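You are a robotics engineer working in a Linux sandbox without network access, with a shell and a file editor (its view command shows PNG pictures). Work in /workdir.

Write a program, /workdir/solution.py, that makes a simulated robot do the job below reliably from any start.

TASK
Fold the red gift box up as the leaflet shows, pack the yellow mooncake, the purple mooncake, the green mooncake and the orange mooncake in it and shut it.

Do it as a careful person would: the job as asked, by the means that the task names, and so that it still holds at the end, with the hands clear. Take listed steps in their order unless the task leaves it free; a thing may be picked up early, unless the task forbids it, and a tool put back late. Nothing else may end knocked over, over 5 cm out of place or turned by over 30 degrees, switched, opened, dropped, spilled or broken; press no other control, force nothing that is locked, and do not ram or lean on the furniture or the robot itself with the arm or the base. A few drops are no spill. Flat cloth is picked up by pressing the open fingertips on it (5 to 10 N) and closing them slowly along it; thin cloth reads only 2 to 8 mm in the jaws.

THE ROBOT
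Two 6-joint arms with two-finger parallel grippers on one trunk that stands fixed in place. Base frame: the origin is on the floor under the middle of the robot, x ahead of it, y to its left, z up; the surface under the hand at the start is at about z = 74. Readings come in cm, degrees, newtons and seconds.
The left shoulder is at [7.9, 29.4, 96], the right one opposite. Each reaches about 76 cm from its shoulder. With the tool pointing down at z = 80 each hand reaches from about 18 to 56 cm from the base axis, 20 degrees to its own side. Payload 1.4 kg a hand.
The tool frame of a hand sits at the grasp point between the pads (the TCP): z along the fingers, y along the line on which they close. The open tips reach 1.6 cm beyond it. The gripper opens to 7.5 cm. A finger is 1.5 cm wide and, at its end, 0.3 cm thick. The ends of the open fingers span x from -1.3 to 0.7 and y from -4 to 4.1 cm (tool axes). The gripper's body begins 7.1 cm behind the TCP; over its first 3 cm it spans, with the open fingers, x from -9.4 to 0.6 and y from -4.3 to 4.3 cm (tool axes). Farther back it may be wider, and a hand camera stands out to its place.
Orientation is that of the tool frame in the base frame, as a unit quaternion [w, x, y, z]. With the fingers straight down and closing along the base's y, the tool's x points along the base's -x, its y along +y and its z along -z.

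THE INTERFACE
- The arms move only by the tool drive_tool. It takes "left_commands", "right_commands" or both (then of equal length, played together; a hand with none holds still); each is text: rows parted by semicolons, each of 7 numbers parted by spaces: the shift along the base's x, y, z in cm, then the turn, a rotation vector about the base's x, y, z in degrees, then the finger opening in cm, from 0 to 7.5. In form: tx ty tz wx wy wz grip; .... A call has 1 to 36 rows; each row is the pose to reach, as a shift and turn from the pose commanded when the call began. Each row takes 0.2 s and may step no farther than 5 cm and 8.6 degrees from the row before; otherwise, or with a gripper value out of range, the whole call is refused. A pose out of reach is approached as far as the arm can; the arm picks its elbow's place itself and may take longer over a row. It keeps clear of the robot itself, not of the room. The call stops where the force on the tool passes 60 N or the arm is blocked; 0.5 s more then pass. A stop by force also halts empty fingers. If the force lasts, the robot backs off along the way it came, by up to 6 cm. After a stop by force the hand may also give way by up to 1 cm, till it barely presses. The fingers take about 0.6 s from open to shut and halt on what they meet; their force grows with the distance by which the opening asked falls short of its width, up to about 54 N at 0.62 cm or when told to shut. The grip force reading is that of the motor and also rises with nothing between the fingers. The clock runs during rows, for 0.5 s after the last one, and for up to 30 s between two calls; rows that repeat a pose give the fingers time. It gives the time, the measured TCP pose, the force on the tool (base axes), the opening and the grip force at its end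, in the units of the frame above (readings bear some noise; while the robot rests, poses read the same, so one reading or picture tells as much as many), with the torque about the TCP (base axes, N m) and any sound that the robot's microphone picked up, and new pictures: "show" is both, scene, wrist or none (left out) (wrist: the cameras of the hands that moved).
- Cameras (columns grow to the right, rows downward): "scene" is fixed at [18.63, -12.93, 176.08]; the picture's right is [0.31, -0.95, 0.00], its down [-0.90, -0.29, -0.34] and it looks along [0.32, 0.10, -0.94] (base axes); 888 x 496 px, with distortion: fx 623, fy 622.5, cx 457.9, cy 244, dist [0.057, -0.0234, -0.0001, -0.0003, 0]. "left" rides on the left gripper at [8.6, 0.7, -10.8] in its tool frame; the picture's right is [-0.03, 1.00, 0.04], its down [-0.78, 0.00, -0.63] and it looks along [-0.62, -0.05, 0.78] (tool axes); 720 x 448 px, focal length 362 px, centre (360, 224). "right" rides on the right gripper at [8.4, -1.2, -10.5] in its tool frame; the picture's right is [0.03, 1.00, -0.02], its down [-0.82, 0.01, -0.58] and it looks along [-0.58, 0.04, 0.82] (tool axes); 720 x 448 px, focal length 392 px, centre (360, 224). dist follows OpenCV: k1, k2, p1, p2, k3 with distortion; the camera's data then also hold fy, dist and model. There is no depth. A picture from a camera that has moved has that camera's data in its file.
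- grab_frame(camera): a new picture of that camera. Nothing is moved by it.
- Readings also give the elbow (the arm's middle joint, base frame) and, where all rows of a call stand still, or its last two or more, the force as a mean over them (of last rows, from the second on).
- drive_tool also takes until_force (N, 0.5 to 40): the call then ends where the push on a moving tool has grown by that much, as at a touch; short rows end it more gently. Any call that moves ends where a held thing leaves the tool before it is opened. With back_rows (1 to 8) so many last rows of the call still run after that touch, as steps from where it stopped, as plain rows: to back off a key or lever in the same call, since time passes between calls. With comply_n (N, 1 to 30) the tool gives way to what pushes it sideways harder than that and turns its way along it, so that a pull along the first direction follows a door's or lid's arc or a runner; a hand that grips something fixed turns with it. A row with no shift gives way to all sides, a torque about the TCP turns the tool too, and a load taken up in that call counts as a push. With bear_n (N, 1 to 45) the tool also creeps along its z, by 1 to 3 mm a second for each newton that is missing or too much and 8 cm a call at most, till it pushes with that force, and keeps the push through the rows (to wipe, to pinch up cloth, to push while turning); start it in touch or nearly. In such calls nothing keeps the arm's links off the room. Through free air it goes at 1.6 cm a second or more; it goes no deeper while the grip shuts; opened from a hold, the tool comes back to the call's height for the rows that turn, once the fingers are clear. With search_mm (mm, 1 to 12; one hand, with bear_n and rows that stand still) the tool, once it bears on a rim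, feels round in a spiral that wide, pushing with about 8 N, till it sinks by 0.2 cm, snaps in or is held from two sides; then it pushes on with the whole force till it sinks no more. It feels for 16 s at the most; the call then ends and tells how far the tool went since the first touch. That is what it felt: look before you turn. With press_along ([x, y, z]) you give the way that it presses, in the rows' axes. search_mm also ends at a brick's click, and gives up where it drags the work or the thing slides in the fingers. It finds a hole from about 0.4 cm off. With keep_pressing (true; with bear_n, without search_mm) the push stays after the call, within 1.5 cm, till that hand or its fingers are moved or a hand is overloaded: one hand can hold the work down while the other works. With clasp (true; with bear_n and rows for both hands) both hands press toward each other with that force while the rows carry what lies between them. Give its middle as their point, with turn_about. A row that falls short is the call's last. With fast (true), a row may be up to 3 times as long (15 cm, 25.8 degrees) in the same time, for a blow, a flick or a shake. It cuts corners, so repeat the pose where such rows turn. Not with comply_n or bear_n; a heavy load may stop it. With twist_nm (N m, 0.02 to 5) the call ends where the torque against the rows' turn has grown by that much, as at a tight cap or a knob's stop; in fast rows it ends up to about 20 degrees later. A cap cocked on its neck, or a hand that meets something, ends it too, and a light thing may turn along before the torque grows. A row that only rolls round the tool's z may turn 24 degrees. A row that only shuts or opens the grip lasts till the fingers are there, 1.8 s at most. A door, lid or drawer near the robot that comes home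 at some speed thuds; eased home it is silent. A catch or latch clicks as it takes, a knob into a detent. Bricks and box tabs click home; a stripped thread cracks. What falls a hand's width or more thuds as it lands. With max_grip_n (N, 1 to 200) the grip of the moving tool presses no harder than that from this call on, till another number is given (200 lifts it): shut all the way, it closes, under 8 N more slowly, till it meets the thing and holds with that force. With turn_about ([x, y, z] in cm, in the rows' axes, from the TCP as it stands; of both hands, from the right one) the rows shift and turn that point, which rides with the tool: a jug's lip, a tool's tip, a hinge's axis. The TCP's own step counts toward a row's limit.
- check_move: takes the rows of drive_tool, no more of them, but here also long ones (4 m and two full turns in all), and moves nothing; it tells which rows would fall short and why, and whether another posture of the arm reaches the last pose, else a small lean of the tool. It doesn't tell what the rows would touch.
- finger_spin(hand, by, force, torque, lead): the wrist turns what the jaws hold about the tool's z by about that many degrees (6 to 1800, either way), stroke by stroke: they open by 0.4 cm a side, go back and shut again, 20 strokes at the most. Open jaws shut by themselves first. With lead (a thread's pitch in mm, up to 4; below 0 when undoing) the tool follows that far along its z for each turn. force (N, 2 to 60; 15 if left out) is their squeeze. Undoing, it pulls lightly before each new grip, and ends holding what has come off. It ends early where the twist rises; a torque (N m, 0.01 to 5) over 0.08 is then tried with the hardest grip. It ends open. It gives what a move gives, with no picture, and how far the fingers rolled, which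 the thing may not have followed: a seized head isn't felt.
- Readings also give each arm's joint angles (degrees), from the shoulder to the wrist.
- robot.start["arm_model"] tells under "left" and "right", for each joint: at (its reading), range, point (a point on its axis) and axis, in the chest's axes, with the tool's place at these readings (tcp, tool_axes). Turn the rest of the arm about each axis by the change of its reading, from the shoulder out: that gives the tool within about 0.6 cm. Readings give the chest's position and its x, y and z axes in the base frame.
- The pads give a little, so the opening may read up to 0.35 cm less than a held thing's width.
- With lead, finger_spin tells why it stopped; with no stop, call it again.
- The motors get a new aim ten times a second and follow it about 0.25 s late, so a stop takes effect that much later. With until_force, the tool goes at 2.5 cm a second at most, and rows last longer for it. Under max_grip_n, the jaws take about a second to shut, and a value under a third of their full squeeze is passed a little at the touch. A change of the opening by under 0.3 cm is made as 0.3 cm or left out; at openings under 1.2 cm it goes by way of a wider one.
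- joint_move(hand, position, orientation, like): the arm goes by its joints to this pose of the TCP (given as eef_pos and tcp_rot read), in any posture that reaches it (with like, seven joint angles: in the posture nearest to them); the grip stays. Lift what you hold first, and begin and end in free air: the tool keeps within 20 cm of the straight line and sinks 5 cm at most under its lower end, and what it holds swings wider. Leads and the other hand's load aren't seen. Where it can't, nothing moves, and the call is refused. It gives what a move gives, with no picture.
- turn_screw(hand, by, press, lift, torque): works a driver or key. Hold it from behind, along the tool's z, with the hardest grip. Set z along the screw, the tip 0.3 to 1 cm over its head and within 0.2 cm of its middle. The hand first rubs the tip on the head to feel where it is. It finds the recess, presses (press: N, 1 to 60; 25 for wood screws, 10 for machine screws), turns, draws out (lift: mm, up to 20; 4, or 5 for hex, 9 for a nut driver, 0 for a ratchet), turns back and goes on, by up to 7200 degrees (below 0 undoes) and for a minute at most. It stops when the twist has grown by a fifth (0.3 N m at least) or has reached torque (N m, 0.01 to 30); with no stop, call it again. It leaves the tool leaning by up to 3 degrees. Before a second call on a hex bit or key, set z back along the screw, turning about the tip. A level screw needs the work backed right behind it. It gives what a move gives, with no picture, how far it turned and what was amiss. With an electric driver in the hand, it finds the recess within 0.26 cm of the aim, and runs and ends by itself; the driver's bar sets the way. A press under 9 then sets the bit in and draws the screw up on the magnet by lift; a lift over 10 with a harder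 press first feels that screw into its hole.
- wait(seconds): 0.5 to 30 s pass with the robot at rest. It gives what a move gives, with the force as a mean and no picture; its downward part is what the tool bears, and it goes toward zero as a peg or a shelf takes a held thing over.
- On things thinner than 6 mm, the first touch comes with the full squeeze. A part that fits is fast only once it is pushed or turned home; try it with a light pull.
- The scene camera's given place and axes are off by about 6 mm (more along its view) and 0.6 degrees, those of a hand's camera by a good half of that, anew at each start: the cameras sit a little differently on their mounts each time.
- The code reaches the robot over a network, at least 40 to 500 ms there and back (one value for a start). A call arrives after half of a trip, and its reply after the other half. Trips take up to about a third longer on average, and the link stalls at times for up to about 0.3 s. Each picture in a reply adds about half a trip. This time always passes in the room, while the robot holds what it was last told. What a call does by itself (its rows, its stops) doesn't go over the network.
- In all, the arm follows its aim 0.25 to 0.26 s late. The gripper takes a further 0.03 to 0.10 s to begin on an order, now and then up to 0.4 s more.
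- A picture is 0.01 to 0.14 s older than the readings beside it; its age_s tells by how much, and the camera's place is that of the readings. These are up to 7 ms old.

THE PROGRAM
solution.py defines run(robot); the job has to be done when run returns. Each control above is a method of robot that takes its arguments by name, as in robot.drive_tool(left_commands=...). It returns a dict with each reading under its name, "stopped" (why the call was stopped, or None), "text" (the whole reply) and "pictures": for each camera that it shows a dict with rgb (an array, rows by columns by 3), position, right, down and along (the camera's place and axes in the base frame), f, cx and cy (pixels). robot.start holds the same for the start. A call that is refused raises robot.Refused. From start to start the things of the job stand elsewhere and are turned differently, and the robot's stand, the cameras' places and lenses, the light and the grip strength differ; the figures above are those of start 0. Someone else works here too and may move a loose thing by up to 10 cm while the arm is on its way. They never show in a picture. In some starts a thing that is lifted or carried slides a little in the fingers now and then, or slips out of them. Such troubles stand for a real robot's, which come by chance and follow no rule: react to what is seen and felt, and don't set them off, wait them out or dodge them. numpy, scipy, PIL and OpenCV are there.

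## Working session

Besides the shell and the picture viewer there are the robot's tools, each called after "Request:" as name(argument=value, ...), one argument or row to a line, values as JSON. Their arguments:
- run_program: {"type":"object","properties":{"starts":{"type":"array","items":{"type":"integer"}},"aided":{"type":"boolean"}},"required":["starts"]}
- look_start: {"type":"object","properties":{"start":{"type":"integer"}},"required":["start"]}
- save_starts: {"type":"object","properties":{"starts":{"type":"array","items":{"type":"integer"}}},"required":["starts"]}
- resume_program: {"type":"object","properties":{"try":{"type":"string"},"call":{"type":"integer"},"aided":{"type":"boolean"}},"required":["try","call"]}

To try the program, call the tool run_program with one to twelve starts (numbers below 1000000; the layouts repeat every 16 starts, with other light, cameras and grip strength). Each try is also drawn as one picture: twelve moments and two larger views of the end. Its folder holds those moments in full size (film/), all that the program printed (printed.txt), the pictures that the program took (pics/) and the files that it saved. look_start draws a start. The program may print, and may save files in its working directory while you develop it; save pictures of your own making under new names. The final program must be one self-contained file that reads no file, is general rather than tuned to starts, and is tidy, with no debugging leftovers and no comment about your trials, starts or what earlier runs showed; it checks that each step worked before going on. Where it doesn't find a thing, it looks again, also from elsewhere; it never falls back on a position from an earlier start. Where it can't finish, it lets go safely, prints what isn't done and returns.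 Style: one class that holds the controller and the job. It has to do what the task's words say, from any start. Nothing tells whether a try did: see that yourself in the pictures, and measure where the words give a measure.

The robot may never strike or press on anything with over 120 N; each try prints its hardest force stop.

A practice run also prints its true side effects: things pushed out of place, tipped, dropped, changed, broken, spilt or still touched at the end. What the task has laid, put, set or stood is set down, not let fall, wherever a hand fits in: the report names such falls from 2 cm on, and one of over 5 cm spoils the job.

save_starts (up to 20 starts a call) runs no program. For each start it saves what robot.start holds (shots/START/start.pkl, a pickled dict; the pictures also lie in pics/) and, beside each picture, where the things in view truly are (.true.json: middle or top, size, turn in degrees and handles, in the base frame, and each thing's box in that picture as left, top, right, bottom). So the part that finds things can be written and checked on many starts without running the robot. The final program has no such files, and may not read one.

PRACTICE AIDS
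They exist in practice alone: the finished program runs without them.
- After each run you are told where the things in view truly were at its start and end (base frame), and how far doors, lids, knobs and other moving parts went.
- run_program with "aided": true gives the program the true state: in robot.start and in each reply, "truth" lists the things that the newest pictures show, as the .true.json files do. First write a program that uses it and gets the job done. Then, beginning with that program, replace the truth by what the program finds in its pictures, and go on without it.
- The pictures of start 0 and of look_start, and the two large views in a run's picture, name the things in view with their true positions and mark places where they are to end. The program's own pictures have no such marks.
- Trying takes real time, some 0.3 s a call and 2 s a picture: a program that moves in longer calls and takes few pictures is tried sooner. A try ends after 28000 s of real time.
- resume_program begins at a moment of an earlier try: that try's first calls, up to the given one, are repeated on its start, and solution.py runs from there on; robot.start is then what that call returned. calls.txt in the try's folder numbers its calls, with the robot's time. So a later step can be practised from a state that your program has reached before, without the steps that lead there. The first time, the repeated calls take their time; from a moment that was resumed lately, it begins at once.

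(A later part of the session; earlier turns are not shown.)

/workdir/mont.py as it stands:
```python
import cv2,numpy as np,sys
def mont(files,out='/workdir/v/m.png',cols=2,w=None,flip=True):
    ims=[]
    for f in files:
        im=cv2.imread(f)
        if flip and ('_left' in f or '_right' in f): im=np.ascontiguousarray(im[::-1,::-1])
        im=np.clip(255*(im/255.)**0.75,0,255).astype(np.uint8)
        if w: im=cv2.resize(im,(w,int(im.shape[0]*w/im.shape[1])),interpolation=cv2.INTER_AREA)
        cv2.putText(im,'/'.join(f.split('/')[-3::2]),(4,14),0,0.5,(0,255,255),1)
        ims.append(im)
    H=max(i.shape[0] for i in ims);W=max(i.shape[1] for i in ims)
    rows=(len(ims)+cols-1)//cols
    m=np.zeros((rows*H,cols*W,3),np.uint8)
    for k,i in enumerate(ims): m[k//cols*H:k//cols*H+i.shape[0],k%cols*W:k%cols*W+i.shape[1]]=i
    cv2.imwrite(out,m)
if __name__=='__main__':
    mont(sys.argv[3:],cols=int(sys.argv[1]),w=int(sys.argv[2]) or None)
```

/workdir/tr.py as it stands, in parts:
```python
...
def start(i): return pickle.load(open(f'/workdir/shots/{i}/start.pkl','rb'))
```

View /workdir/runs/154_start200/film.png

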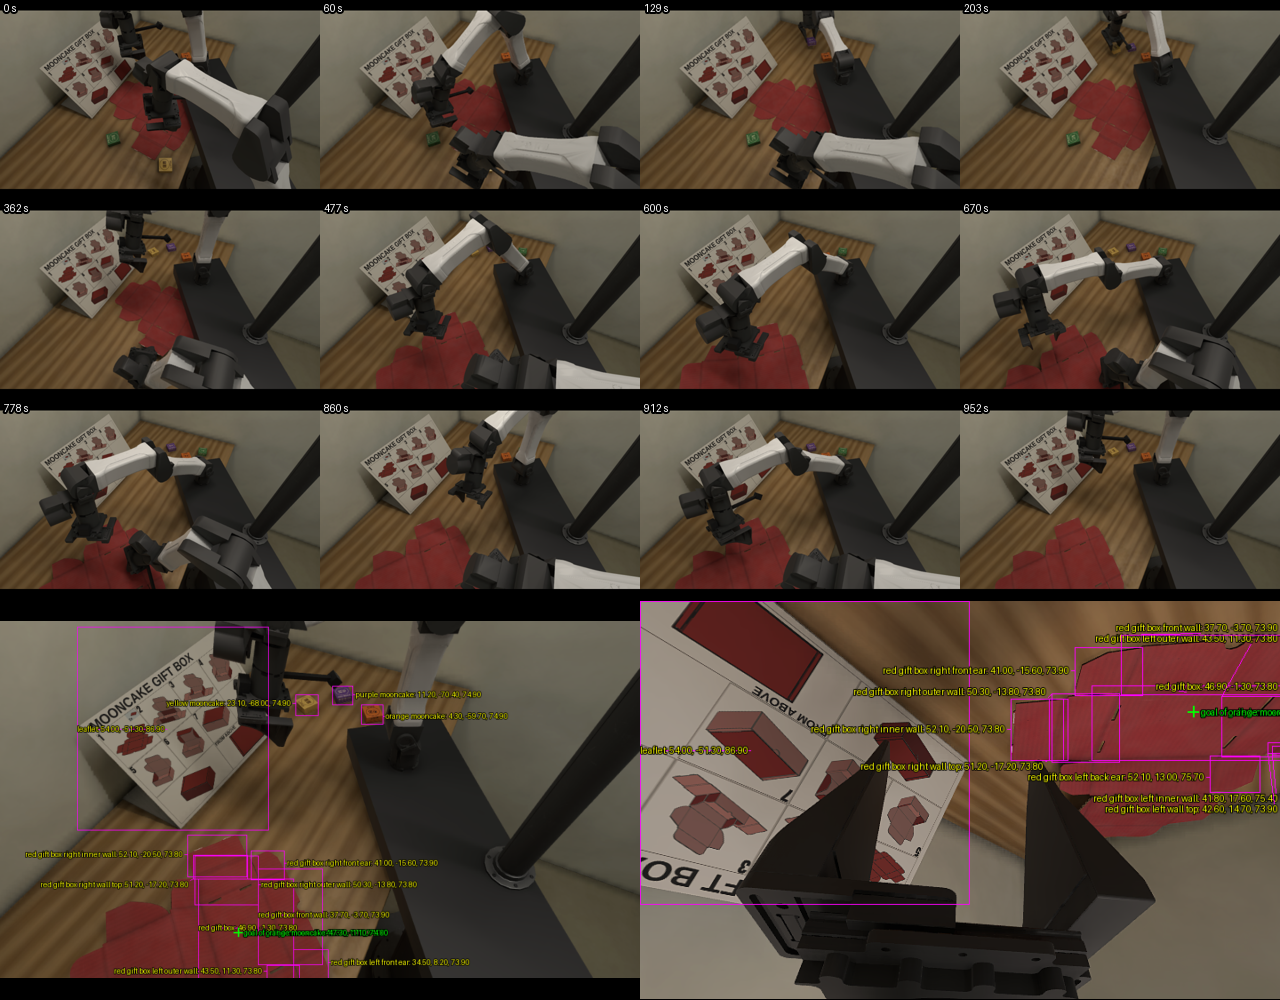

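View /workdir/runs/154_start205/film.png

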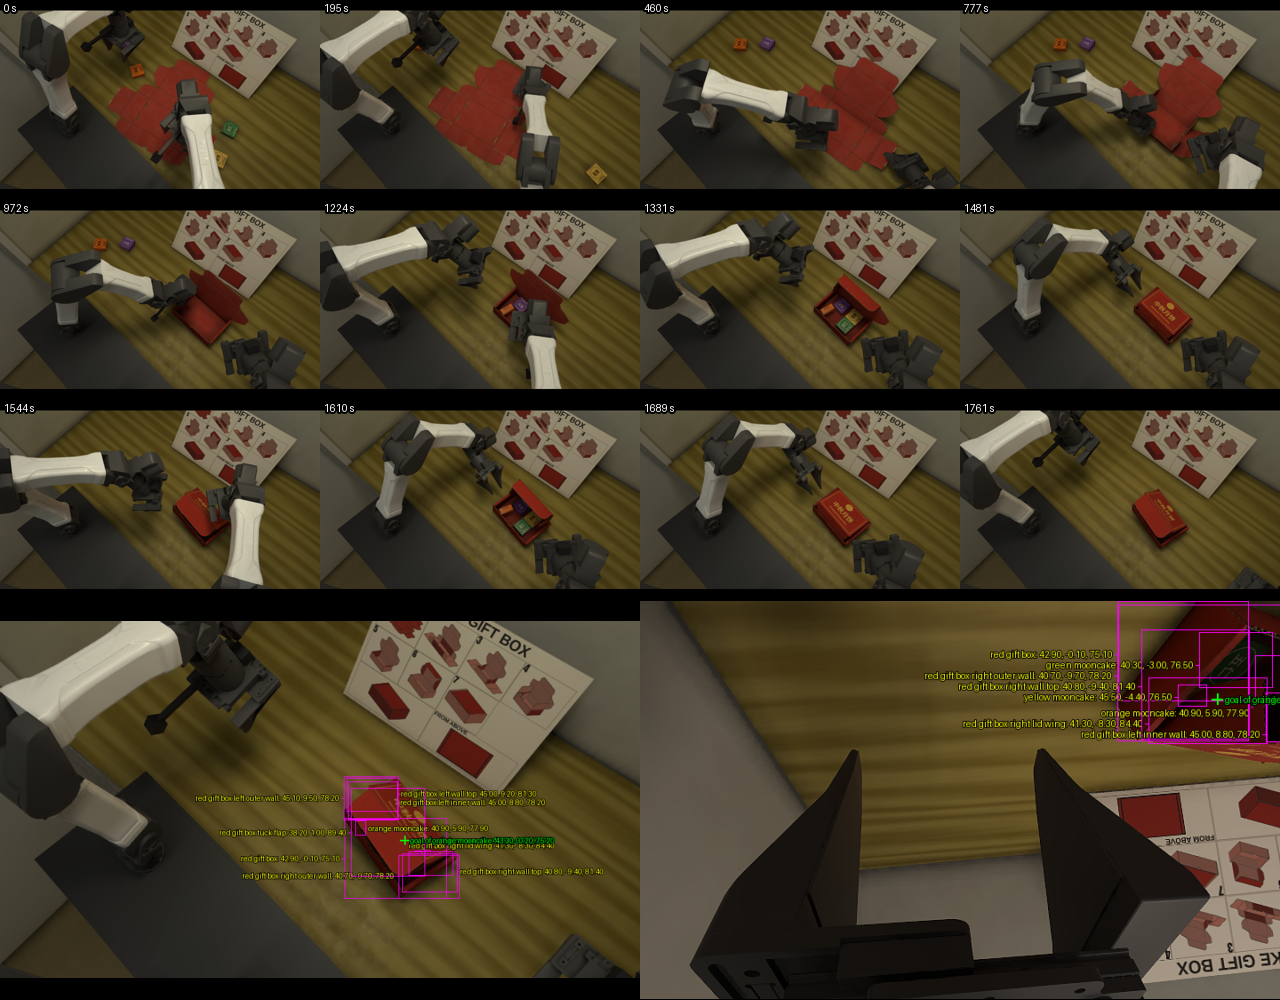

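```bash
cd /workdir; sed -n 272,342p src/d_job.py
```

```text
    def lift_back_wall(self, hand):
        """Lifts the lid, and the back wall with it, by one of its wings."""
        helper, wing = OTHER[hand], hand + ' lid wing'
        if self.angle(wing) < 15:
            self.lever(hand, wing, (20, LID_Y), WING, tool(0, 33))
        under, lift = self.on_wing(0, 37, 0, 4.5), np.clip(self.angle(wing) / 33, .4, .8)
        self.travel(hand, under._replace(at=under.at + (0, 7.5, 3)))
        self.hold_floor(helper)
        self.move(hand, Way(under.at + (0, 7, lift)), Way(under.at + (0, 4.5, lift)),
                  self.on_wing(0, 37, 3.5, 4.5), self.on_wing(0, 40, 1.8, 3), self.on_wing(0, 42, 1.8, CARD), speed=.7)
        self.pinch(hand, 25)
        for part in np.linspace(0, 1, 13)[1:].reshape(3, 4):
            self.move(hand, *(self.on_wing(78 * t, 42, 1.8, 0, 95 * t) for t in part), speed=1)
        self.dwell()
        self.move(hand, Way(grip=3, push=0 * Z), self.on_wing(50, 35, 2.5, 3)._replace(push=0 * Z), Way(self.on_wing(50, 30, 8, 3).at))
        self.expect({wing: 25, 'back wall': 40})
        self.inspect(hand, 'back wall', wing)
        self.let_go(helper)

    def push_back_wall(self, hand, angle=112):
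        """Reaches in behind the half-raised back wall and folds it beyond upright."""
        helper, start = OTHER[hand], self.angle('back wall')

        def behind(angle, gap=0):
            way = self.against(hand, 'back wall', (11.6, 7), angle, tool(0, 0, 60), gap=gap)
            return self.spread(way, 3 * (angle < 85 and not gap))

        entry = np.array([14, 8, 2.1]) if start < 45 else behind(start, 1.5).at
        self.hold_floor(helper, angle)
        self.travel(hand, Way(entry + (0, 10, 3), behind(0).axes, 3))
        self.move(hand, Way(entry + 8 * Y), Way(entry))
        self.move(hand, *map(behind, np.linspace(max(50, start), angle, 12)), speed=.7)
        self.dwell(8)
        self.move(hand, *(behind(a, .3) for a in np.linspace(angle, set_after(angle) - 10, 8)))
        self.move(hand, Way(self.tip(hand)[0] + (1, 11, 2)))
        self.expect({'back wall': set_after(angle)})
        self.inspect(hand, 'back wall')

    def astride_front(self, hand, angle, grip=0, hold=(2, 4.3, 32)):
        """The waypoint with the jaws astride the front wall; `hold` gives their height on it, their Y and their lean outward."""
        height, y, lean = hold
        spin, shift = self.posed(hand, 'front wall', {'front wall': angle})
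        return Way(spin @ (-FLOOR_X - height, y, CARD / 2) + shift, tool(-90, lean, angle - 90), grip)

    def lift_front_wall(self, hand):
        """Takes the flat front wall in the jaws, while the other hand tips the box back by a side flap."""
        helper, spin = OTHER[hand], turn(Y * 15)
        self.hold_side_flap(helper)
        self.expect()
        self.inspect(hand, 'front wall')
        before = self.spread(Way(np.array([-14, 4.3, 1.7]), tool(-90, 32, -30)), 7.5)
        self.travel(hand, before._replace(at=before.at + 3 * Z))
        self.move(hand, before, speed=1)
        self.settle(hand)
        at, axes = self.tip(helper, self.aim[helper])
        self.move(helper, Way(FLOOR_X * X + spin @ (at - FLOOR_X * X), spin @ axes))
        self.move(hand, self.spread(Way(np.array([-9, 4.3, 1.6]), tool(-90, 32, -44)), 5), speed=1)
        self.move(helper, Way(grip=3.5))
        self.pinch(hand)
        self.leave_flap(helper)
        self.park(helper)
        self.move(hand, self.astride_front(hand, 55), speed=.7)
        self.swing_front_wall(hand, 55, 110, (2, 4.3, 32))

    def fold_front_wall(self, hand):
        """Folds the standing front wall far over by its corner, where the hand passes beside the lid."""
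        hold, start = (3.6, 8.1, 52), max(self.angle('front wall'), 55)
        way = self.astride_front(hand, start, 4.5, hold)
        self.travel(hand, way._replace(at=way.at - 6 * way.axes[:, 2]))
        self.move(hand, way, speed=1)
        self.settle(hand)
```

```bash
cd /workdir; ls runs/154_start205/pics | grep png | tr '\n' ' ' | cut -c1-3000; awk '$2>1020 && $2<1330' runs/154_start205/calls.txt | grep -v drive_tool | tr '\n' ';'
```

```text
000_left.png 000_right.png 000_scene.png 004_left.png 006_left.png 009_left.png 011_left.png 013_left.png 017_right.png 020_right.png 022_right.png 025_right.png 027_right.png 030_scene.png 031_scene.png 033_left.png 034_scene.png 036_left.png 037_scene.png 039_right.png 040_scene.png 042_left.png 043_scene.png 045_right.png 047_right.png 054_right.png 085_right.png 087_left.png 090_left.png 1025_right.png 1026_scene.png 1029_right.png 1030_scene.png 1039_right.png 1040_scene.png 1094_right.png 1095_scene.png 1097_right.png 1098_scene.png 1104_right.png 1105_scene.png 1122_left.png 1123_right.png 1124_scene.png 1126_right.png 1127_scene.png 120_left.png 123_right.png 128_right.png 159_right.png 161_left.png 162_scene.png 195_right.png 196_scene.png 210_right.png 211_scene.png 226_right.png 227_scene.png 240_right.png 241_scene.png 256_right.png 257_scene.png 287_right.png 288_scene.png 298_left.png 299_scene.png 318_left.png 319_scene.png 333_left.png 334_scene.png 365_left.png 366_scene.png 368_left.png 369_scene.png 380_left.png 381_scene.png 399_left.png 400_scene.png 418_left.png 419_scene.png 422_right.png 423_scene.png 434_right.png 435_scene.png 453_right.png 454_scene.png 472_right.png 473_scene.png 475_right.png 476_scene.png 484_right.png 485_scene.png 491_right.png 492_scene.png 503_right.png 504_scene.png 526_left.png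 527_scene.png 554_left.png 555_scene.png 564_left.png 565_scene.png 600_right.png 601_scene.png 603_left.png 609_left.png 620_right.png 621_scene.png 639_left.png 641_right.png 647_right.png 662_left.png 663_scene.png 683_right.png 685_left.png 689_left.png 705_right.png 706_scene.png 737_left.png 739_right.png 744_right.png 759_left.png 760_scene.png 787_right.png 789_left.png 790_scene.png 799_left.png 800_scene.png 813_left.png 814_scene.png 816_left.png 817_scene.png 830_left.png 831_scene.png 842_left.png 843_scene.png 846_right.png 847_scene.png 857_right.png 858_scene.png 869_right.png 870_scene.png 881_right.png 882_scene.png 885_right.png 886_scene.png 892_right.png 893_scene.png 947_right.png 948_scene.png 950_right.png 951_scene.png 958_right.png 959_scene.png 976_left.png 977_right.png 978_scene.png 980_right.png 981_scene.png 983_right.png 984_scene.png 993_right.png 994_scene.png 
596 1032.1 s grab_frame;598 1034.3 s grab_frame;604 1039.4 s grab_frame;618 1060.6 s grab_frame;619 1060.7 s grab_frame;639 1090.8 s grab_frame;641 1093.3 s grab_frame;645 1096.5 s grab_frame;660 1118.5 s grab_frame;661 1118.5 s grab_frame;692 1159.1 s grab_frame;694 1160.8 s grab_frame;699 1164.7 s grab_frame;713 1185.5 s grab_frame;714 1185.6 s grab_frame;741 1220.7 s grab_frame;743 1223.7 s grab_frame;744 1223.8 s grab_frame;753 1236.1 s grab_frame;754 1236.2 s grab_frame;763 1257.0 s wait;767 1265.8 s grab_frame;768 1265.9 s grab_frame;770 1268.3 s grab_frame;771 1268.4 s grab_frame;780 1292.4 s wait;784 1300.3 s grab_frame;785 1300.4 s grab_frame;793 1319.7 s wait;796 1324.1 s grab_frame;797 1324.2 s grab_frame;
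```

```bash
cd /workdir; P=runs/154_start205/pics; python3 mont.py 3 600 $P/683_right.png $P/689_left.png $P/705_right.png $P/706_scene.png $P/737_left.png $P/759_left.png $P/787_right.png $P/789_left.png $P/892_right.png
```

```text
(no output)
```

View /workdir/v/m.png

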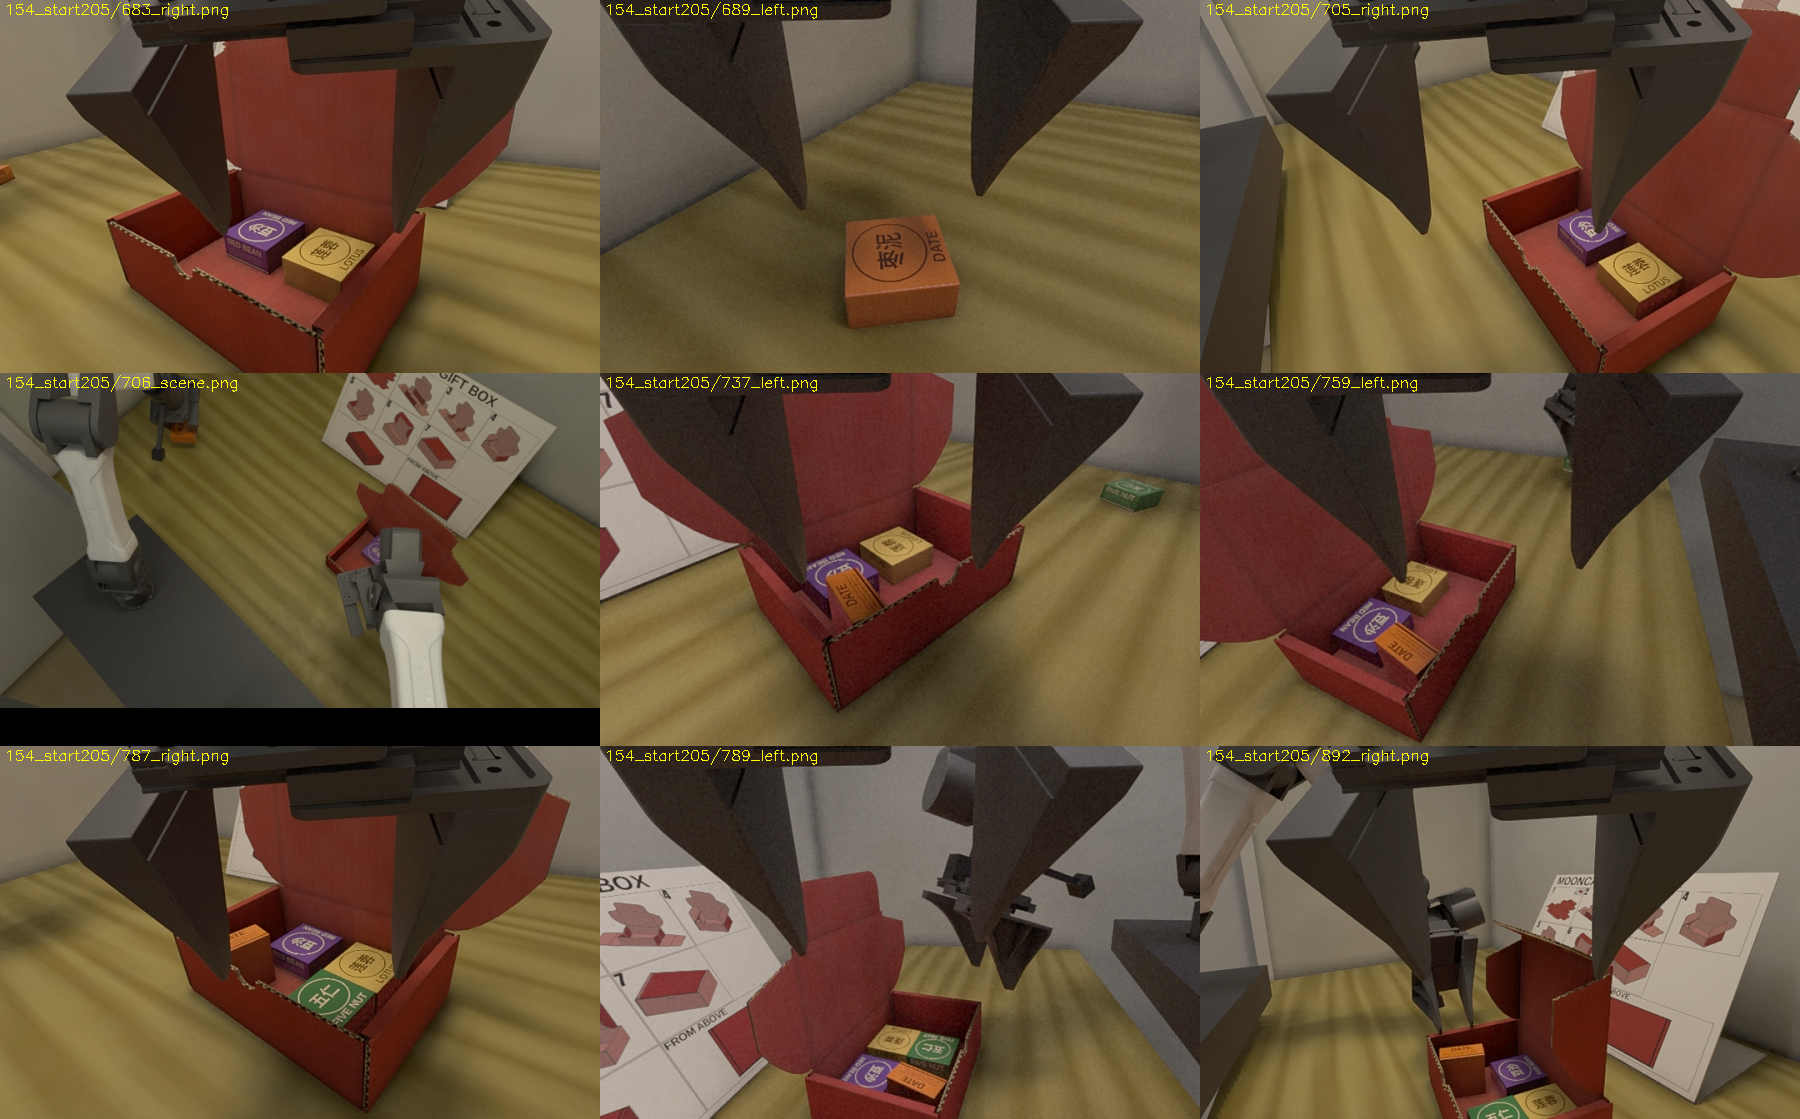

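```bash
cd /workdir; python3 - <<'EOT'
import re
L=[l.split() for l in open('runs/154_start205/calls.txt')]
t={int(l[0]):(float(l[1]),l[3][0]) for l in L if l and l[0].isdigit()}
for a,b in((645,692),(699,741)):
    print(' '.join('%d:%s%.1f'%(i,t[i][1],t[i][0]-t[i-1][0]) for i in range(a,b+1)))
EOT
ls runs/154_start205/film; grep -n "def settle" -A16 src/c_move.py; grep -n "def steer" -A32 src/c_move.py;  grep -n "def follow" -A22 src/c_move.py
```

```text
645:g0.0 646:d1.6 647:d0.8 648:d0.7 649:d0.8 650:d0.8 651:d1.3 652:d1.8 653:d2.1 654:d2.2 655:d2.2 656:d2.1 657:d2.2 658:d1.7 659:d1.6 660:g0.1 661:g0.0 662:d3.4 663:d7.9 664:d0.7 665:d0.8 666:d0.7 667:d0.8 668:d2.0 669:d0.7 670:d0.8 671:d0.7 672:d1.2 673:d0.8 674:d0.7 675:d0.8 676:d0.7 677:d1.8 678:d0.8 679:d0.7 680:d0.8 681:d0.7 682:d1.5 683:d0.7 684:d0.8 685:d0.8 686:d0.9 687:d1.4 688:d1.3 689:d2.6 690:d1.0 691:d2.0 692:g0.1
699:g0.0 700:d1.6 701:d0.8 702:d0.7 703:d1.4 704:d1.7 705:d1.8 706:d1.8 707:d2.1 708:d1.8 709:d2.1 710:d1.8 711:d1.8 712:d1.3 713:g0.1 714:g0.1 715:d3.4 716:d5.8 717:d0.8 718:d0.8 719:d0.7 720:d0.8 721:d1.9 722:d0.8 723:d0.8 724:d1.1 725:d0.8 726:d0.7 727:d0.8 728:d0.8 729:d1.7 730:d0.8 731:d1.3 732:d0.8 733:d0.8 734:d0.7 735:d0.8 736:d1.3 737:d1.4 738:d2.6 739:d0.9 740:d2.0 741:g0.0
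00_0s.png
01_195s.png
02_460s.png
03_777s.png
04_972s.png
05_1224s.png
06_1331s.png
07_1481s.png
08_1544s.png
09_1610s.png
10_1689s.png
11_1761s.png
135:    def settle(self, hand):
136-        """Takes up, in free air, what the joints have stayed off their aim."""
137-        for _ in range(4):
138-            miss = self.aim[hand] - self.motors(hand)
139-            if np.linalg.norm(jacobian(hand, self.aim[hand])[:3] @ np.radians(miss)) < .12 or hand in self.adrift:
140-                break
141-            drag = np.where(np.abs(miss) > .12, np.sign(miss), self.drag[hand])
142-            self.trim[hand] += np.clip(miss, -1, 1) * np.where(drag * self.drag[hand] > .6, .6, -.4)
143-            self.drag[hand] = np.where(drag * self.drag[hand] > .6, self.drag[hand], .8 * drag)
144-            self.play(hand, [(self.aim[hand], self.grip[hand], self.push[hand])])
145-
146-    def regain(self, hand):
147-        """After a stop the robot's commanded pose is unknown; a move by the joints sets it anew."""
148-        at, axes = self.command(hand, self.aim[hand], np.zeros(3))
149-        x, y, z, w = Rotation.from_matrix(axes).as_quat()
150-        try:
151-            self.take(self.robot.joint_move(hand=hand, position=at.tolist(), orientation=[w, x, y, z],
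187:    def steer(self, hand, ways):
188-        """Like `follow`, for card that gives way in any direction; the other hand holds the box against the push."""
189-        extra, down = np.zeros(3), self.push[OTHER[hand]] * Z
190-        for way in ways:
191-            self.move(OTHER[hand], Way(push=down - .8 * (way.push + extra) * X))
192-            self.move(hand, way._replace(push=way.push + extra), speed=.7)
193-            slope = jacobian(hand, self.aim[hand])[:3].T @ self.frame(hand)[1]
194-            lag = self.tip(hand, self.aim[hand])[0] - self.tip(hand)[0]
195-            if np.linalg.norm(lag) > 2:
196-                raise Unfinished(f'the {hand} hand is held up')
197-            extra += .8 * np.linalg.solve(slope.T / STIFFNESS @ slope / 100 + .2 * np.eye(3), lag)
198-            extra /= max(1, np.linalg.norm(extra) / 4)
199-        self.move(OTHER[hand], Way(push=down))
200-
201-    @staticmethod
202-    def sweep(hand, stops):
203-        """Evenly spaced motor angles through the stops."""
204-        path = []
205-        for a, b in zip(stops, stops[1:]):
206-            rate = jacobian(hand, (a + b) / 2) @ np.radians(b - a)
207-            count = 1 + int(max(np.linalg.norm(rate[:3]) / 2.5, np.degrees(np.linalg.norm(rate[3:])) / 7,
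208-                                np.abs(b - a).max() / 8))
209-            path += list(np.linspace(a, b, count + 1)[1:])
210-        return path
211-
212-    def route(self, hand, goal, grip):
213-        """Motor angles through free air to the goal, and the least gaps once the hand is under way."""
214-        obstacles = self.obstacles(hand)
215-        ends, grips = (self.aim[hand], goal), (self.grip[hand], grip)
216-        poses = [links(hand, end)[3] for end in ends]
217-        wanted = [min(2, self.clearance(hand, *end, obstacles).min()) for end in zip(ends, grips)]
218-        chance = np.random.default_rng(0)
219-        best = None
177:    def follow(self, hand, ways):
178-        """Pushes card along the waypoints, step by step, and harder by as much as the fingertips lag."""
179-        extra = 0
180-        for way in ways:
181-            along = way.push / (np.linalg.norm(way.push) + 1e-9)
182-            self.move(hand, way._replace(push=way.push + extra * along), speed=.7)
183-            slope = jacobian(hand, self.aim[hand])[:3].T @ self.frame(hand)[1] @ along
184-            lag = (self.tip(hand, self.aim[hand])[0] - self.tip(hand)[0]) @ along
185-            extra = np.clip(extra + .8 * lag / max(.3, (slope ** 2 / STIFFNESS).sum() / 100), -2, 5)
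186-
187-    def steer(self, hand, ways):
188-        """Like `follow`, for card that gives way in any direction; the other hand holds the box against the push."""
189-        extra, down = np.zeros(3), self.push[OTHER[hand]] * Z
190-        for way in ways:
191-            self.move(OTHER[hand], Way(push=down - .8 * (way.push + extra) * X))
192-            self.move(hand, way._replace(push=way.push + extra), speed=.7)
193-            slope = jacobian(hand, self.aim[hand])[:3].T @ self.frame(hand)[1]
194-            lag = self.tip(hand, self.aim[hand])[0] - self.tip(hand)[0]
195-            if np.linalg.norm(lag) > 2:
196-                raise Unfinished(f'the {hand} hand is held up')
197-            extra += .8 * np.linalg.solve(slope.T / STIFFNESS @ slope / 100 + .2 * np.eye(3), lag)
198-            extra /= max(1, np.linalg.norm(extra) / 4)
199-        self.move(OTHER[hand], Way(push=down))
```

```bash
cd /workdir; cat > ct.py <<'EOT'
import sys,re
L=[l.split() for l in open('runs/%s/calls.txt'%sys.argv[1])]
t={int(l[0]):(float(l[1]),l[3][0]) for l in L if l and l[0].isdigit()};t[0]=(0,'')
if len(sys.argv)>2: print(' '.join('%d:%s%.1f'%(i,t[i][1],t[i][0]-t[i-1][0]) for i in range(int(sys.argv[2]),int(sys.argv[3])+1)))
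else: print(sys.argv[1],[(i,t[i][0],round(t[i][0]-t[i-1][0],1)) for i in t if i and (t[i][1]=='w' and 1.95<t[i][0]-t[i-1][0]<3 or t[i][1]=='j')])
EOT
for d in runs/154_*; do python3 ct.py $(basename $d) | cut -c1-250; done; ls runs/154_start214/pics | grep png | sort -n | tr '\n' ' ' | sed 's/.png//g;s/_left/l/g;s/_right/r/g;s/_scene/s/g'
```

```text
154_start200 [(402, 844.9, 0.8), (405, 852.5, 0.9)]
154_start201 [(502, 871.9, 2.1), (504, 875.2, 2.1), (506, 878.5, 2.1), (545, 956.6, 2.1), (577, 1016.1, 2.6), (859, 1473.5, 0.8), (870, 1488.2, 0.8), (979, 1639.1, 0.8), (984, 1647.5, 0.8)]
154_start202 [(576, 987.4, 2.2), (578, 990.8, 2.1), (580, 994.1, 2.1), (582, 997.5, 2.1), (584, 1000.9, 2.1), (626, 1091.5, 2.1), (628, 1094.8, 2.1), (871, 1478.2, 0.8), (876, 1485.7, 0.8), (911, 1552.2, 0.8), (919, 1562.5, 0.8)]
154_start203 [(495, 1102.5, 2.4), (497, 1106.7, 2.5), (499, 1110.8, 2.5), (541, 1213.5, 2.5)]
154_start204 [(529, 1034.7, 2.4), (531, 1038.4, 2.3), (533, 1042.2, 2.3), (573, 1132.2, 2.3), (575, 1136.0, 2.4)]
154_start205 [(484, 838.2, 0.7), (499, 858.7, 2.0), (501, 862.0, 2.1), (503, 865.2, 2.1), (542, 942.9, 2.1), (544, 946.1, 2.1), (556, 972.1, 0.8)]
154_start206 [(222, 340.4, 0.9), (227, 350.3, 0.9), (549, 1003.0, 2.2), (551, 1006.5, 2.2), (553, 1010.0, 2.2), (593, 1096.6, 2.2), (595, 1100.1, 2.2)]
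154_start207 [(519, 938.4, 2.2), (521, 941.9, 2.2), (523, 945.4, 2.2), (563, 1029.5, 2.1), (565, 1033.2, 2.2), (605, 1108.2, 0.9), (611, 1119.6, 2.7), (677, 1213.7, 0.9)]
154_start209 [(216, 351.8, 0.9), (221, 362.0, 0.9), (232, 394.8, 0.8), (237, 406.2, 0.8), (334, 614.8, 0.8), (520, 925.6, 2.1), (561, 1009.7, 2.1), (563, 1013.1, 2.1)]
154_start210 [(495, 941.8, 2.2), (497, 945.4, 2.2), (499, 949.1, 2.3), (541, 1039.6, 2.2), (543, 1043.2, 2.2)]
154_start213 [(505, 846.5, 2.0), (507, 849.8, 2.1), (509, 853.0, 2.1), (511, 856.3, 2.1), (553, 936.9, 2.1), (555, 940.1, 2.0), (557, 943.6, 2.1)]
154_start214 [(542, 1139.7, 2.5), (544, 1143.8, 2.5), (546, 1147.9, 2.5), (588, 1248.7, 2.5), (590, 1252.8, 2.5), (631, 1339.6, 1.2), (636, 1354.3, 1.2), (842, 1761.5, 1.3), (847, 1771.3, 1.2), (879, 1849.5, 1.3), (887, 1864.2, 1.3), (953, 1978.2, 1.
000l 000r 000s 004l 006l 009l 011l 014l 018r 020r 023r 025r 028r 030s 031s 033l 034s 036r 037s 039l 040s 042r 045r 052r 088r 090l 097l 130l 132l 139l 141l 144l 145s 147l 149l 151l 152s 154l 161l 192l 195r 201r 232r 234l 235s 265l 266s 279l 280s 294l 295s 306l 307s 336r 337s 346l 347s 365l 366s 380r 381s 412l 413s 415r 416s 425r 426s 444r 445s 463r 464s 467l 468s 479l 480s 498l 499s 516l 517s 519l 520s 529l 530s 536l 537s 548l 549s 569r 570s 597r 598s 610r 611s 645l 646s 648l 654l 675r 676s 698l 700r 706r 721l 722s 741r 743l 749l 766r 767s 792l 794r 798r 812l 813s 837r 839l 840s 850l 851s 864l 865s 875l 876s 889l 890s 894r 895s 901r 902s 912r 913s 926r 927s 929r 930s 934l 935s 941l 942s 1001l 1002s 
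```

```bash
cd /workdir; P=runs/154_start214/pics; python3 mont.py 4 450 $(for n in 090 097 130 132 139 141 154 161 192 648 654 698 743 749 792 839; do echo $P/${n}_left.png; done); python3 ct.py 154_start214 88 192 | fold -w 220
```

```text
88:d2.6 89:d2.7 90:d2.2 91:d3.0 92:d2.6 93:d2.5 94:d2.2 95:d2.2 96:d1.2 97:d1.4 98:d2.3 99:d1.2 100:d1.2 101:d1.2 102:d1.2 103:d1.8 104:d1.9 105:d2.1 106:d1.5 107:d1.9 108:g0.5 109:d3.5 110:g0.5 111:d2.4 112:d1.2 113:d1.
2 114:d1.2 115:d1.2 116:g0.5 117:d2.4 118:g0.5 119:d3.5 120:g0.5 121:g0.9 122:d3.7 123:g0.5 124:d4.0 125:g0.5 126:d2.1 127:g0.5 128:g1.0 129:d4.6 130:g0.5 131:d4.1 132:d1.2 133:d1.1 134:d1.3 135:d1.2 136:g0.6 137:d2.7 13
8:d1.2 139:d1.2 140:d1.8 141:d2.3 142:d2.4 143:d2.6 144:d3.0 145:d2.2 146:d2.6 147:d2.6 148:d2.3 149:d4.5 150:d1.2 151:d1.2 152:d1.2 153:d1.3 154:d2.2 155:d1.2 156:d1.3 157:d1.2 158:d1.2 159:d1.9 160:d1.8 161:d2.3 162:d1
.4 163:d1.9 164:g0.5 165:d4.6 166:g0.5 167:d2.4 168:d1.2 169:d1.3 170:d1.2 171:d1.2 172:g0.5 173:d2.3 174:d1.3 175:d1.5 176:d1.3 177:d1.8 178:d2.2 179:d2.9 180:d2.6 181:d2.6 182:d2.8 183:d2.5 184:d2.3 185:d2.6 186:d1.4 1
87:d1.2 188:d1.4 189:d1.2 190:d2.2 191:d1.2 192:d1.2
```

View /workdir/v/m.png

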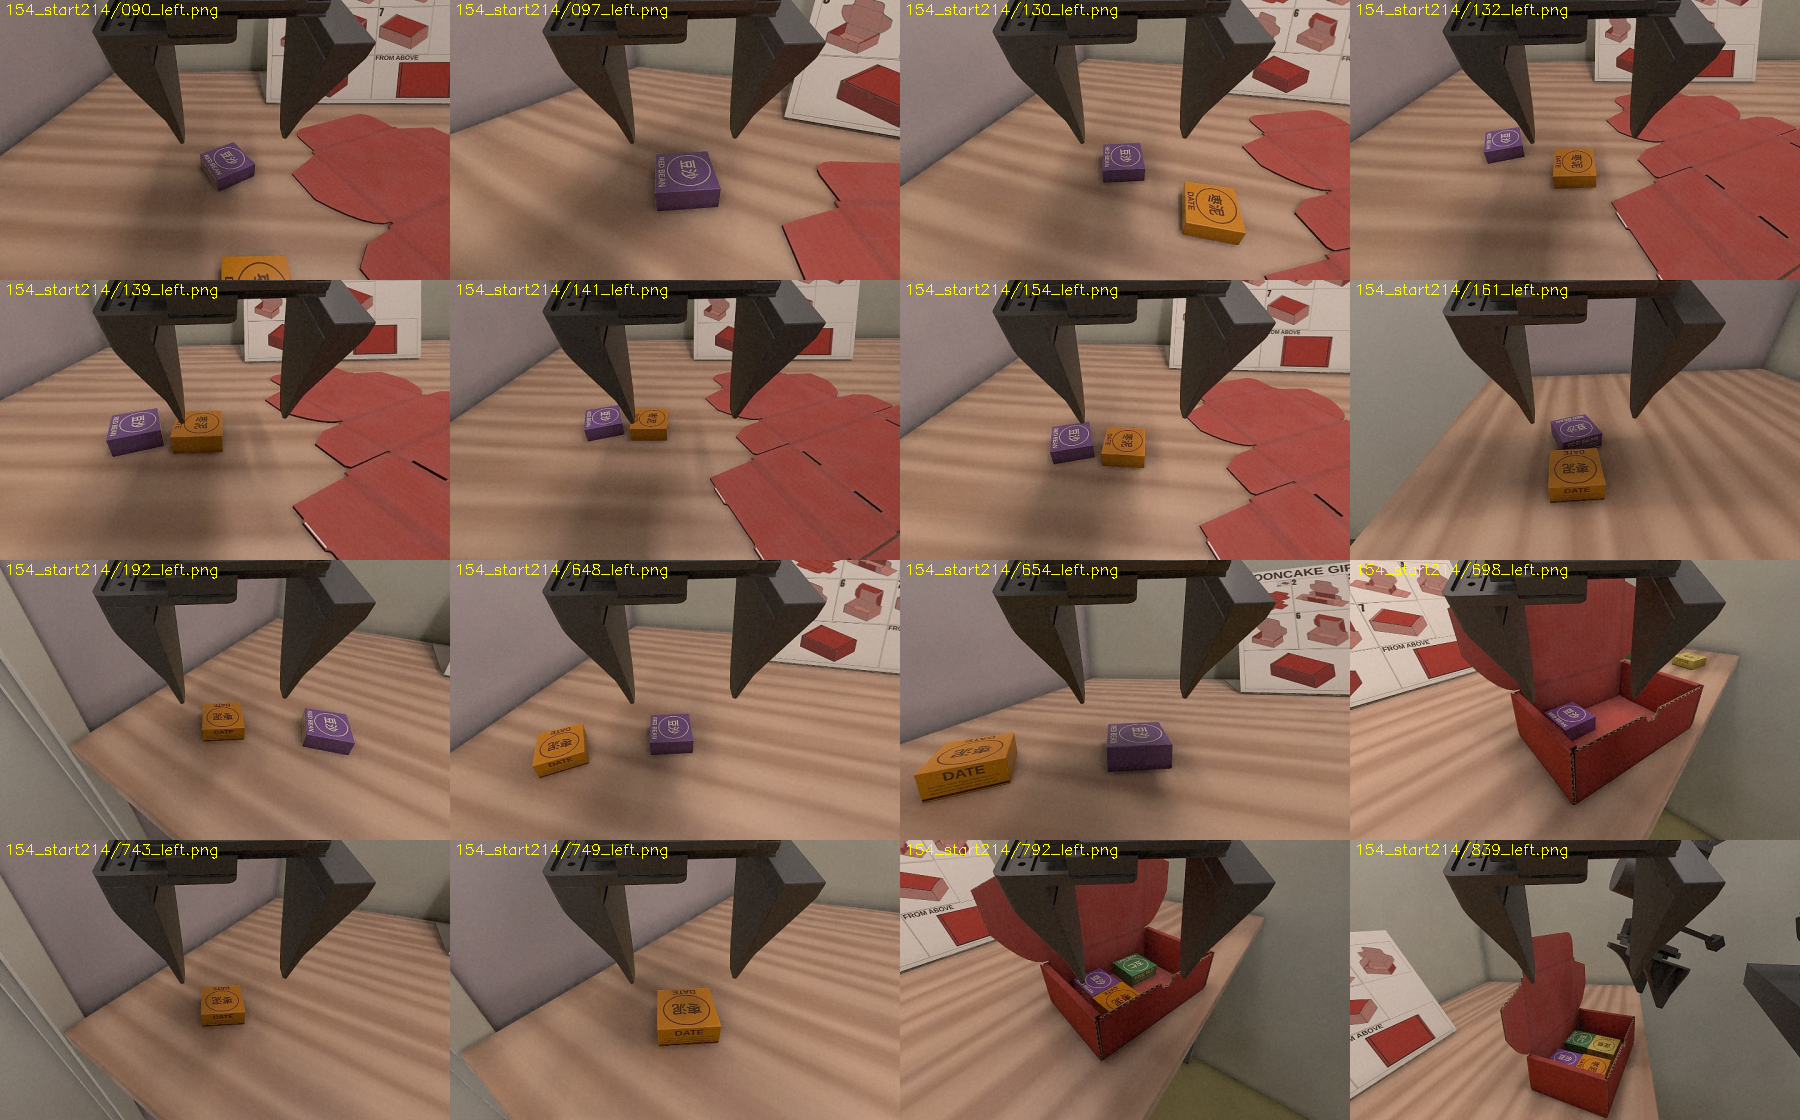

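```bash
cd /workdir; python3 ct.py 154_start214 38 88 | fold -w 220;echo;  python3 ct.py 154_start214 600 720 | fold -w 220; cat > solution.py <<'EOT'
def run(robot): print(robot.start['text'][:600])
EOT
```

```text
38:g0.5 39:d3.0 40:d1.2 41:d1.3 42:d1.2 43:d1.4 44:g0.5 45:d2.1 46:d1.3 47:d1.3 48:d1.2 49:d1.3 50:d1.9 51:d2.2 52:d2.6 53:d2.8 54:d2.2 55:d2.7 56:d2.6 57:d2.6 58:d2.3 59:d3.3 60:d1.2 61:d1.2 62:d2.3 63:d1.3 64:d1.2 65:d
1.2 66:d1.3 67:d1.9 68:d2.4 69:d2.2 70:d1.5 71:d2.1 72:g0.5 73:d4.1 74:g0.5 75:d2.7 76:d1.2 77:d1.2 78:d1.3 79:d1.2 80:g0.5 81:d2.1 82:d1.3 83:d1.2 84:d1.2 85:d1.2 86:d1.9 87:d2.0 88:d2.6

600:d2.8 601:d3.0 602:g0.5 603:g0.8 604:d4.7 605:g0.6 606:d2.6 607:d1.2 608:d1.3 609:d1.2 610:d1.3 611:g0.5 612:d2.3 613:d1.3 614:d1.2 615:d1.2 616:d1.9 617:d2.0 618:d2.7 619:d2.4 620:d2.6 621:d2.5 622:d2.6 623:d2.2 624:
d1.2 625:d2.3 626:d2.8 627:d2.6 628:d1.2 629:d2.2 630:d3.3 631:j1.2 632:g0.5 633:g0.8 634:d4.2 635:d8.0 636:j1.2 637:d1.2 638:d1.3 639:d1.2 640:d1.2 641:d3.6 642:d1.2 643:d1.5 644:d1.2 645:d1.9 646:d1.3 647:d1.2 648:d1.4
 649:d1.2 650:d1.8 651:d1.7 652:d3.0 653:d1.4 654:d2.5 655:g0.5 656:d4.0 657:g0.5 658:d2.7 659:d1.3 660:d1.2 661:d1.2 662:d1.4 663:g0.6 664:d2.3 665:d1.2 666:d1.2 667:d1.3 668:d1.8 669:d2.0 670:d2.5 671:d2.6 672:d2.6 673
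:d2.5 674:d2.7 675:d2.4 676:d2.1 677:g0.5 678:g0.8 679:d4.1 680:d6.7 681:d1.2 682:d1.3 683:d1.2 684:d1.2 685:d3.6 686:d1.2 687:d1.8 688:d1.2 689:d1.2 690:d1.2 691:d1.2 692:d1.8 693:d1.9 694:d3.0 695:d1.4 696:d2.5 697:g0.
5 698:d3.6 699:g0.5 700:d2.2 701:d1.2 702:d1.3 703:d1.2 704:d1.2 705:g0.5 706:d2.4 707:d1.2 708:d1.4 709:d1.2 710:d1.3 711:d1.8 712:d2.0 713:d2.2 714:d3.1 715:d2.5 716:d2.3 717:d2.5 718:d2.4 719:d2.2 720:d2.2
```

```bash
cd /workdir; sed -n 1,176p src/c_move.py
```

```text
    # ------------------------------------------------------------------------ moving

    def frame(self, hand, place=None):
        """Origin and axes in which a hand's waypoints are given; the right hand's are mirrored."""
        place = self.state if place is None else place
        return np.array(place[:3]), turn(Z * place[3]) * (1, SIDE[hand], 1)

    def tip(self, hand, motors=None, place=None):
        """Where the fingertips are, in the terms of the hand's waypoints."""
        origin, frame = self.frame(hand, place)
        at, axes = true_links(self.state, hand, self.motors(hand) if motors is None else motors)[3]
        return frame.T @ (at - origin), frame.T @ axes * (1, SIDE[hand], 1)

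    def solve(self, hand, way, place=None):
        """The motor angles that truly bring the fingertips to a waypoint."""
        origin, frame = self.frame(hand, place)
        error, foot = self.state[ARM[hand]], shoulder(hand)
        base = turn(error[3:6])
        at = foot + base.T @ (origin + frame @ way.at - foot - error[:3])
        axes = base.T @ (frame @ way.axes * (1, SIDE[hand], 1)) @ turn(-error[12:])
        return solve_arm(hand, at, axes, error[6:12])

    def clearance(self, hand, motors, grip, obstacles, bare=0):
        """The arm's gaps to the cakes and the other arm, the box, the table, the trunk, the leaflet and the walls.

        The last `bare` cm of the fingers may touch the box and the table."""
        card, spheres = obstacles
        body = self.body(hand, motors, grip)
        at, radius = body[:, :3], body[:, 3]
        counts = np.r_[np.tile(-FINGER[:, 2] > bare, 2), np.ones(len(body) - 2 * len(FINGER), bool)]
        x, y, z = ((at - self.leaflet[:3]) @ turn(Z * self.leaflet[3])).T
        stand = np.c_[z * sin(LEAFLET_LEAN) - x * cos(LEAFLET_LEAN), np.abs(y) - LEAFLET_HALF,
                      z - LEAFLET_LENGTH * cos(LEAFLET_LEAN)] - 1
        gaps = [(cdist(at, spheres[:, :3]) - spheres[:, 3]).min(1) - radius,
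                (card.query(at, distance_upper_bound=12)[0] - radius - CARD)[counts],
                (at[:, 2] - radius - self.state[2])[counts]]
        for outside in (np.maximum(TRUNK[0] - at, at - TRUNK[1]), stand):
            gaps.append(np.linalg.norm(np.maximum(outside, 0), axis=1) + np.minimum(outside.max(1), 0) - radius)
        gaps[3] = np.r_[gaps[3], (np.linalg.norm(at - shoulder(hand) + 2 * Z, axis=1) - radius - 7)[:-len(UPPER_LINK)]]
        gaps[4] = np.r_[gaps[4], TABLE_HALF - np.abs(y) - radius]
        return np.array([gap.min() for gap in gaps])

    def bent(self, angles):
        """The estimate with some creases at other angles."""
        state = self.state.copy()
        for name, angle in (angles or {}).items():
            state[CREASE[name]] = angle
        return state

    def obstacles(self, hand, angles=None):
        turns, shifts = panel_frames(self.bent(angles))
        card = np.einsum('pij,pj->pi', turns[FACES[0], :, :2], FACES[1]) + shifts[FACES[0]]
        return cKDTree(card), np.vstack([self.body(OTHER[hand]), self.cake_spheres()])

    def things(self, but=None):
        """The obstacles without a cake and without the other arm, which can make way."""
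        return self.obstacles('left')[0], np.vstack([np.zeros(4), self.cake_spheres(but)])

    def room(self, hand, way, obstacles, bare=0, place=None):
        """How freely a hand takes a pose: its least gap, less what it misses the pose by."""
        motors = self.solve(hand, way, place)
        at, axes = self.tip(hand, motors, place)
        miss = 3 * np.linalg.norm(at - way.at) + np.linalg.norm(turn_of(axes @ way.axes.T)) / 5
        gap = min(self.clearance(hand, motors, way.grip, obstacles, bare).min(), 2)
        if way.push is not None:
            asked = motors + self.give(hand, motors, self.frame(hand, place)[1] @ way.push)
            gap = min(gap, self.clearance(hand, asked, way.grip, obstacles)[3])
        return gap - miss

    def roomiest(self, hand, ways, bare=0, place=None, angles=None):
        """The first of the poses that leave the most room."""
        obstacles = self.obstacles(hand, angles)
        return max(ways, key=lambda way: round(self.room(hand, way, obstacles, bare, place), 1))

    def give(self, hand, motors, push):
        """How far the soft joints give under a push."""
        arm = links(hand, motors)[3][1] @ self.contact[hand]
        return np.degrees(jacobian(hand, motors).T @ np.r_[push + .6 * Z, np.cross(arm, push * Z)] / 100 / STIFFNESS)

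    def command(self, hand, motors, push):
        """The pose to ask for: beyond the wanted one by what the joints stick, sag and give."""
        friction = np.array([.3, .3 + .024 * np.linalg.norm(jacobian(hand, motors)[:2, 0]), .9, 1.05, .85, 1])
        aim = motors + friction * self.drag[hand] + self.give(hand, motors, push) + self.trim[hand]
        tip, axes = links(hand, np.clip(aim, LOWEST - 2, HIGHEST + 2))[3]
        return tip - TCP_TO_TIP * axes[:, 2], axes

    def drive(self, hand, poses, **options):
        """One call through as many of the poses as it takes; tells how many are done and why it ended early."""
        origin, axes = self.commanded[hand]
        path, (at, spin) = [], self.commanded[hand]
        for i, (goal, goal_spin, grip) in enumerate(poses[:36]):
            shift, swing = goal - at, turn_of(goal_spin @ spin.T)
            count = 1 + int(max(np.linalg.norm(shift) / 4.8, np.linalg.norm(swing) / 8.4))
            path += [(at + shift * t, turn(swing * t) @ spin, grip, int(i + t)) for t in np.arange(1, count + 1) / count]
            at, spin = goal, goal_spin
        path = path[:36]
        text = ';'.join(' '.join(f'{number:.3f}' for number in (*(at - origin), *turn_of(spin @ axes.T), grip))
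                        for at, spin, grip, _ in path)
        self.take(self.robot.drive_tool(**{hand + '_commands': text}, **options))
        why = self.reading['stopped'] or ''.join(self.reading[key] for key in self.reading if 'out of reach' in key)
        if not why:
            self.commanded[hand] = path[-1][:2]
            return path[-1][3], ''
        for halted in SIDE if self.reading['stopped'] else [hand]:
            self.commanded[halted] = self.read_tcp(halted)
            self.adrift.add(halted)
        row, short = re.search(r'row (\d+)', why), re.search(r'short by ([\d.]+) cm and ([\d.]+) degrees', why)
        if not row:
            return 0, why
        at, spin, _, done = path[min(int(row[1]), len(path)) - 1]
        if short and not self.reading['stopped']:       # under a push the command lies beyond the pose that is read
            backs = self.commanded[hand][0] - at, turn_of(self.commanded[hand][1] @ spin.T)
            shift, swing = (back * min(1, float(by) / (np.linalg.norm(back) + 1e-9)) for back, by in zip(backs, short.groups()))
            self.commanded[hand] = at + shift, turn(swing) @ spin
        return done, why

    def play(self, hand, rows, **options):
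        """Drives a hand through rows of motor angles, opening and push (base axes)."""
        poses = []
        for motors, grip, push in rows:
            self.drag[hand] = np.clip(self.drag[hand] + (motors - self.aim[hand]) / .4, -1, 1)
            self.aim[hand], self.grip[hand], self.push[hand] = motors, grip, push
            poses.append((*self.command(hand, motors, push), np.clip(grip, 0, 7.5)))
        stops = 0
        while poses:
            done, why = self.drive(hand, poses, **options)
            poses, stops = poses[done:], stops + bool(why)
            if stops > 3 or (self.reading['stopped'] and 'left the tool' not in why):
                self.aim[hand], self.push[hand] = self.motors(hand), np.zeros(3)
                raise Unfinished(f'the {hand} hand was stopped: {why}')
            if self.reading['stopped']:
                other = OTHER[hand]
                self.drive(other, [(*self.command(other, self.aim[other], self.push[other]), self.grip[other])])

    def settle(self, hand):
        """Takes up, in free air, what the joints have stayed off their aim."""
        for _ in range(4):
            miss = self.aim[hand] - self.motors(hand)
            if np.linalg.norm(jacobian(hand, self.aim[hand])[:3] @ np.radians(miss)) < .12 or hand in self.adrift:
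                break
            drag = np.where(np.abs(miss) > .12, np.sign(miss), self.drag[hand])
            self.trim[hand] += np.clip(miss, -1, 1) * np.where(drag * self.drag[hand] > .6, .6, -.4)
            self.drag[hand] = np.where(drag * self.drag[hand] > .6, self.drag[hand], .8 * drag)
            self.play(hand, [(self.aim[hand], self.grip[hand], self.push[hand])])

    def regain(self, hand):
        """After a stop the robot's commanded pose is unknown; a move by the joints sets it anew."""
        at, axes = self.command(hand, self.aim[hand], np.zeros(3))
        x, y, z, w = Rotation.from_matrix(axes).as_quat()
        try:
            self.take(self.robot.joint_move(hand=hand, position=at.tolist(), orientation=[w, x, y, z],
                                            like=self.reading[hand + '_joint angles']))
        except self.robot.Refused:
            return
        self.commanded[hand] = at, axes
        self.adrift.discard(hand)

    def rows(self, hand, ways, speed=1.5, place=None):
        """Rows along straight lines through the waypoints, at `speed` cm a row."""
        frame = self.frame(hand, place)[1]
        last = Way(*self.tip(hand, self.aim[hand], place), self.grip[hand], frame.T @ self.push[hand])
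        rows = []
        for way in ways:
            way = Way(*(old if new is None else np.asarray(new, float) for old, new in zip(last, way)))
            shift, spin, gain = way.at - last.at, turn_of(way.axes @ last.axes.T), way.push - last.push
            count = 1 + int(max(np.linalg.norm(shift) / speed, np.linalg.norm(spin) / 6,
                                np.linalg.norm(gain) / 3, abs(way.grip - last.grip) / 2 / speed))
            for t in np.arange(1, count + 1) / count:
                motors = self.solve(hand, Way(last.at + shift * t, turn(spin * t) @ last.axes), place)
                rows.append((motors, last.grip + (way.grip - last.grip) * t, frame @ (last.push + gain * t)))
            last = way
        return rows

    def move(self, hand, *ways, speed=1.5, place=None, **options):
        self.play(hand, self.rows(hand, ways, speed, place), **options)
```

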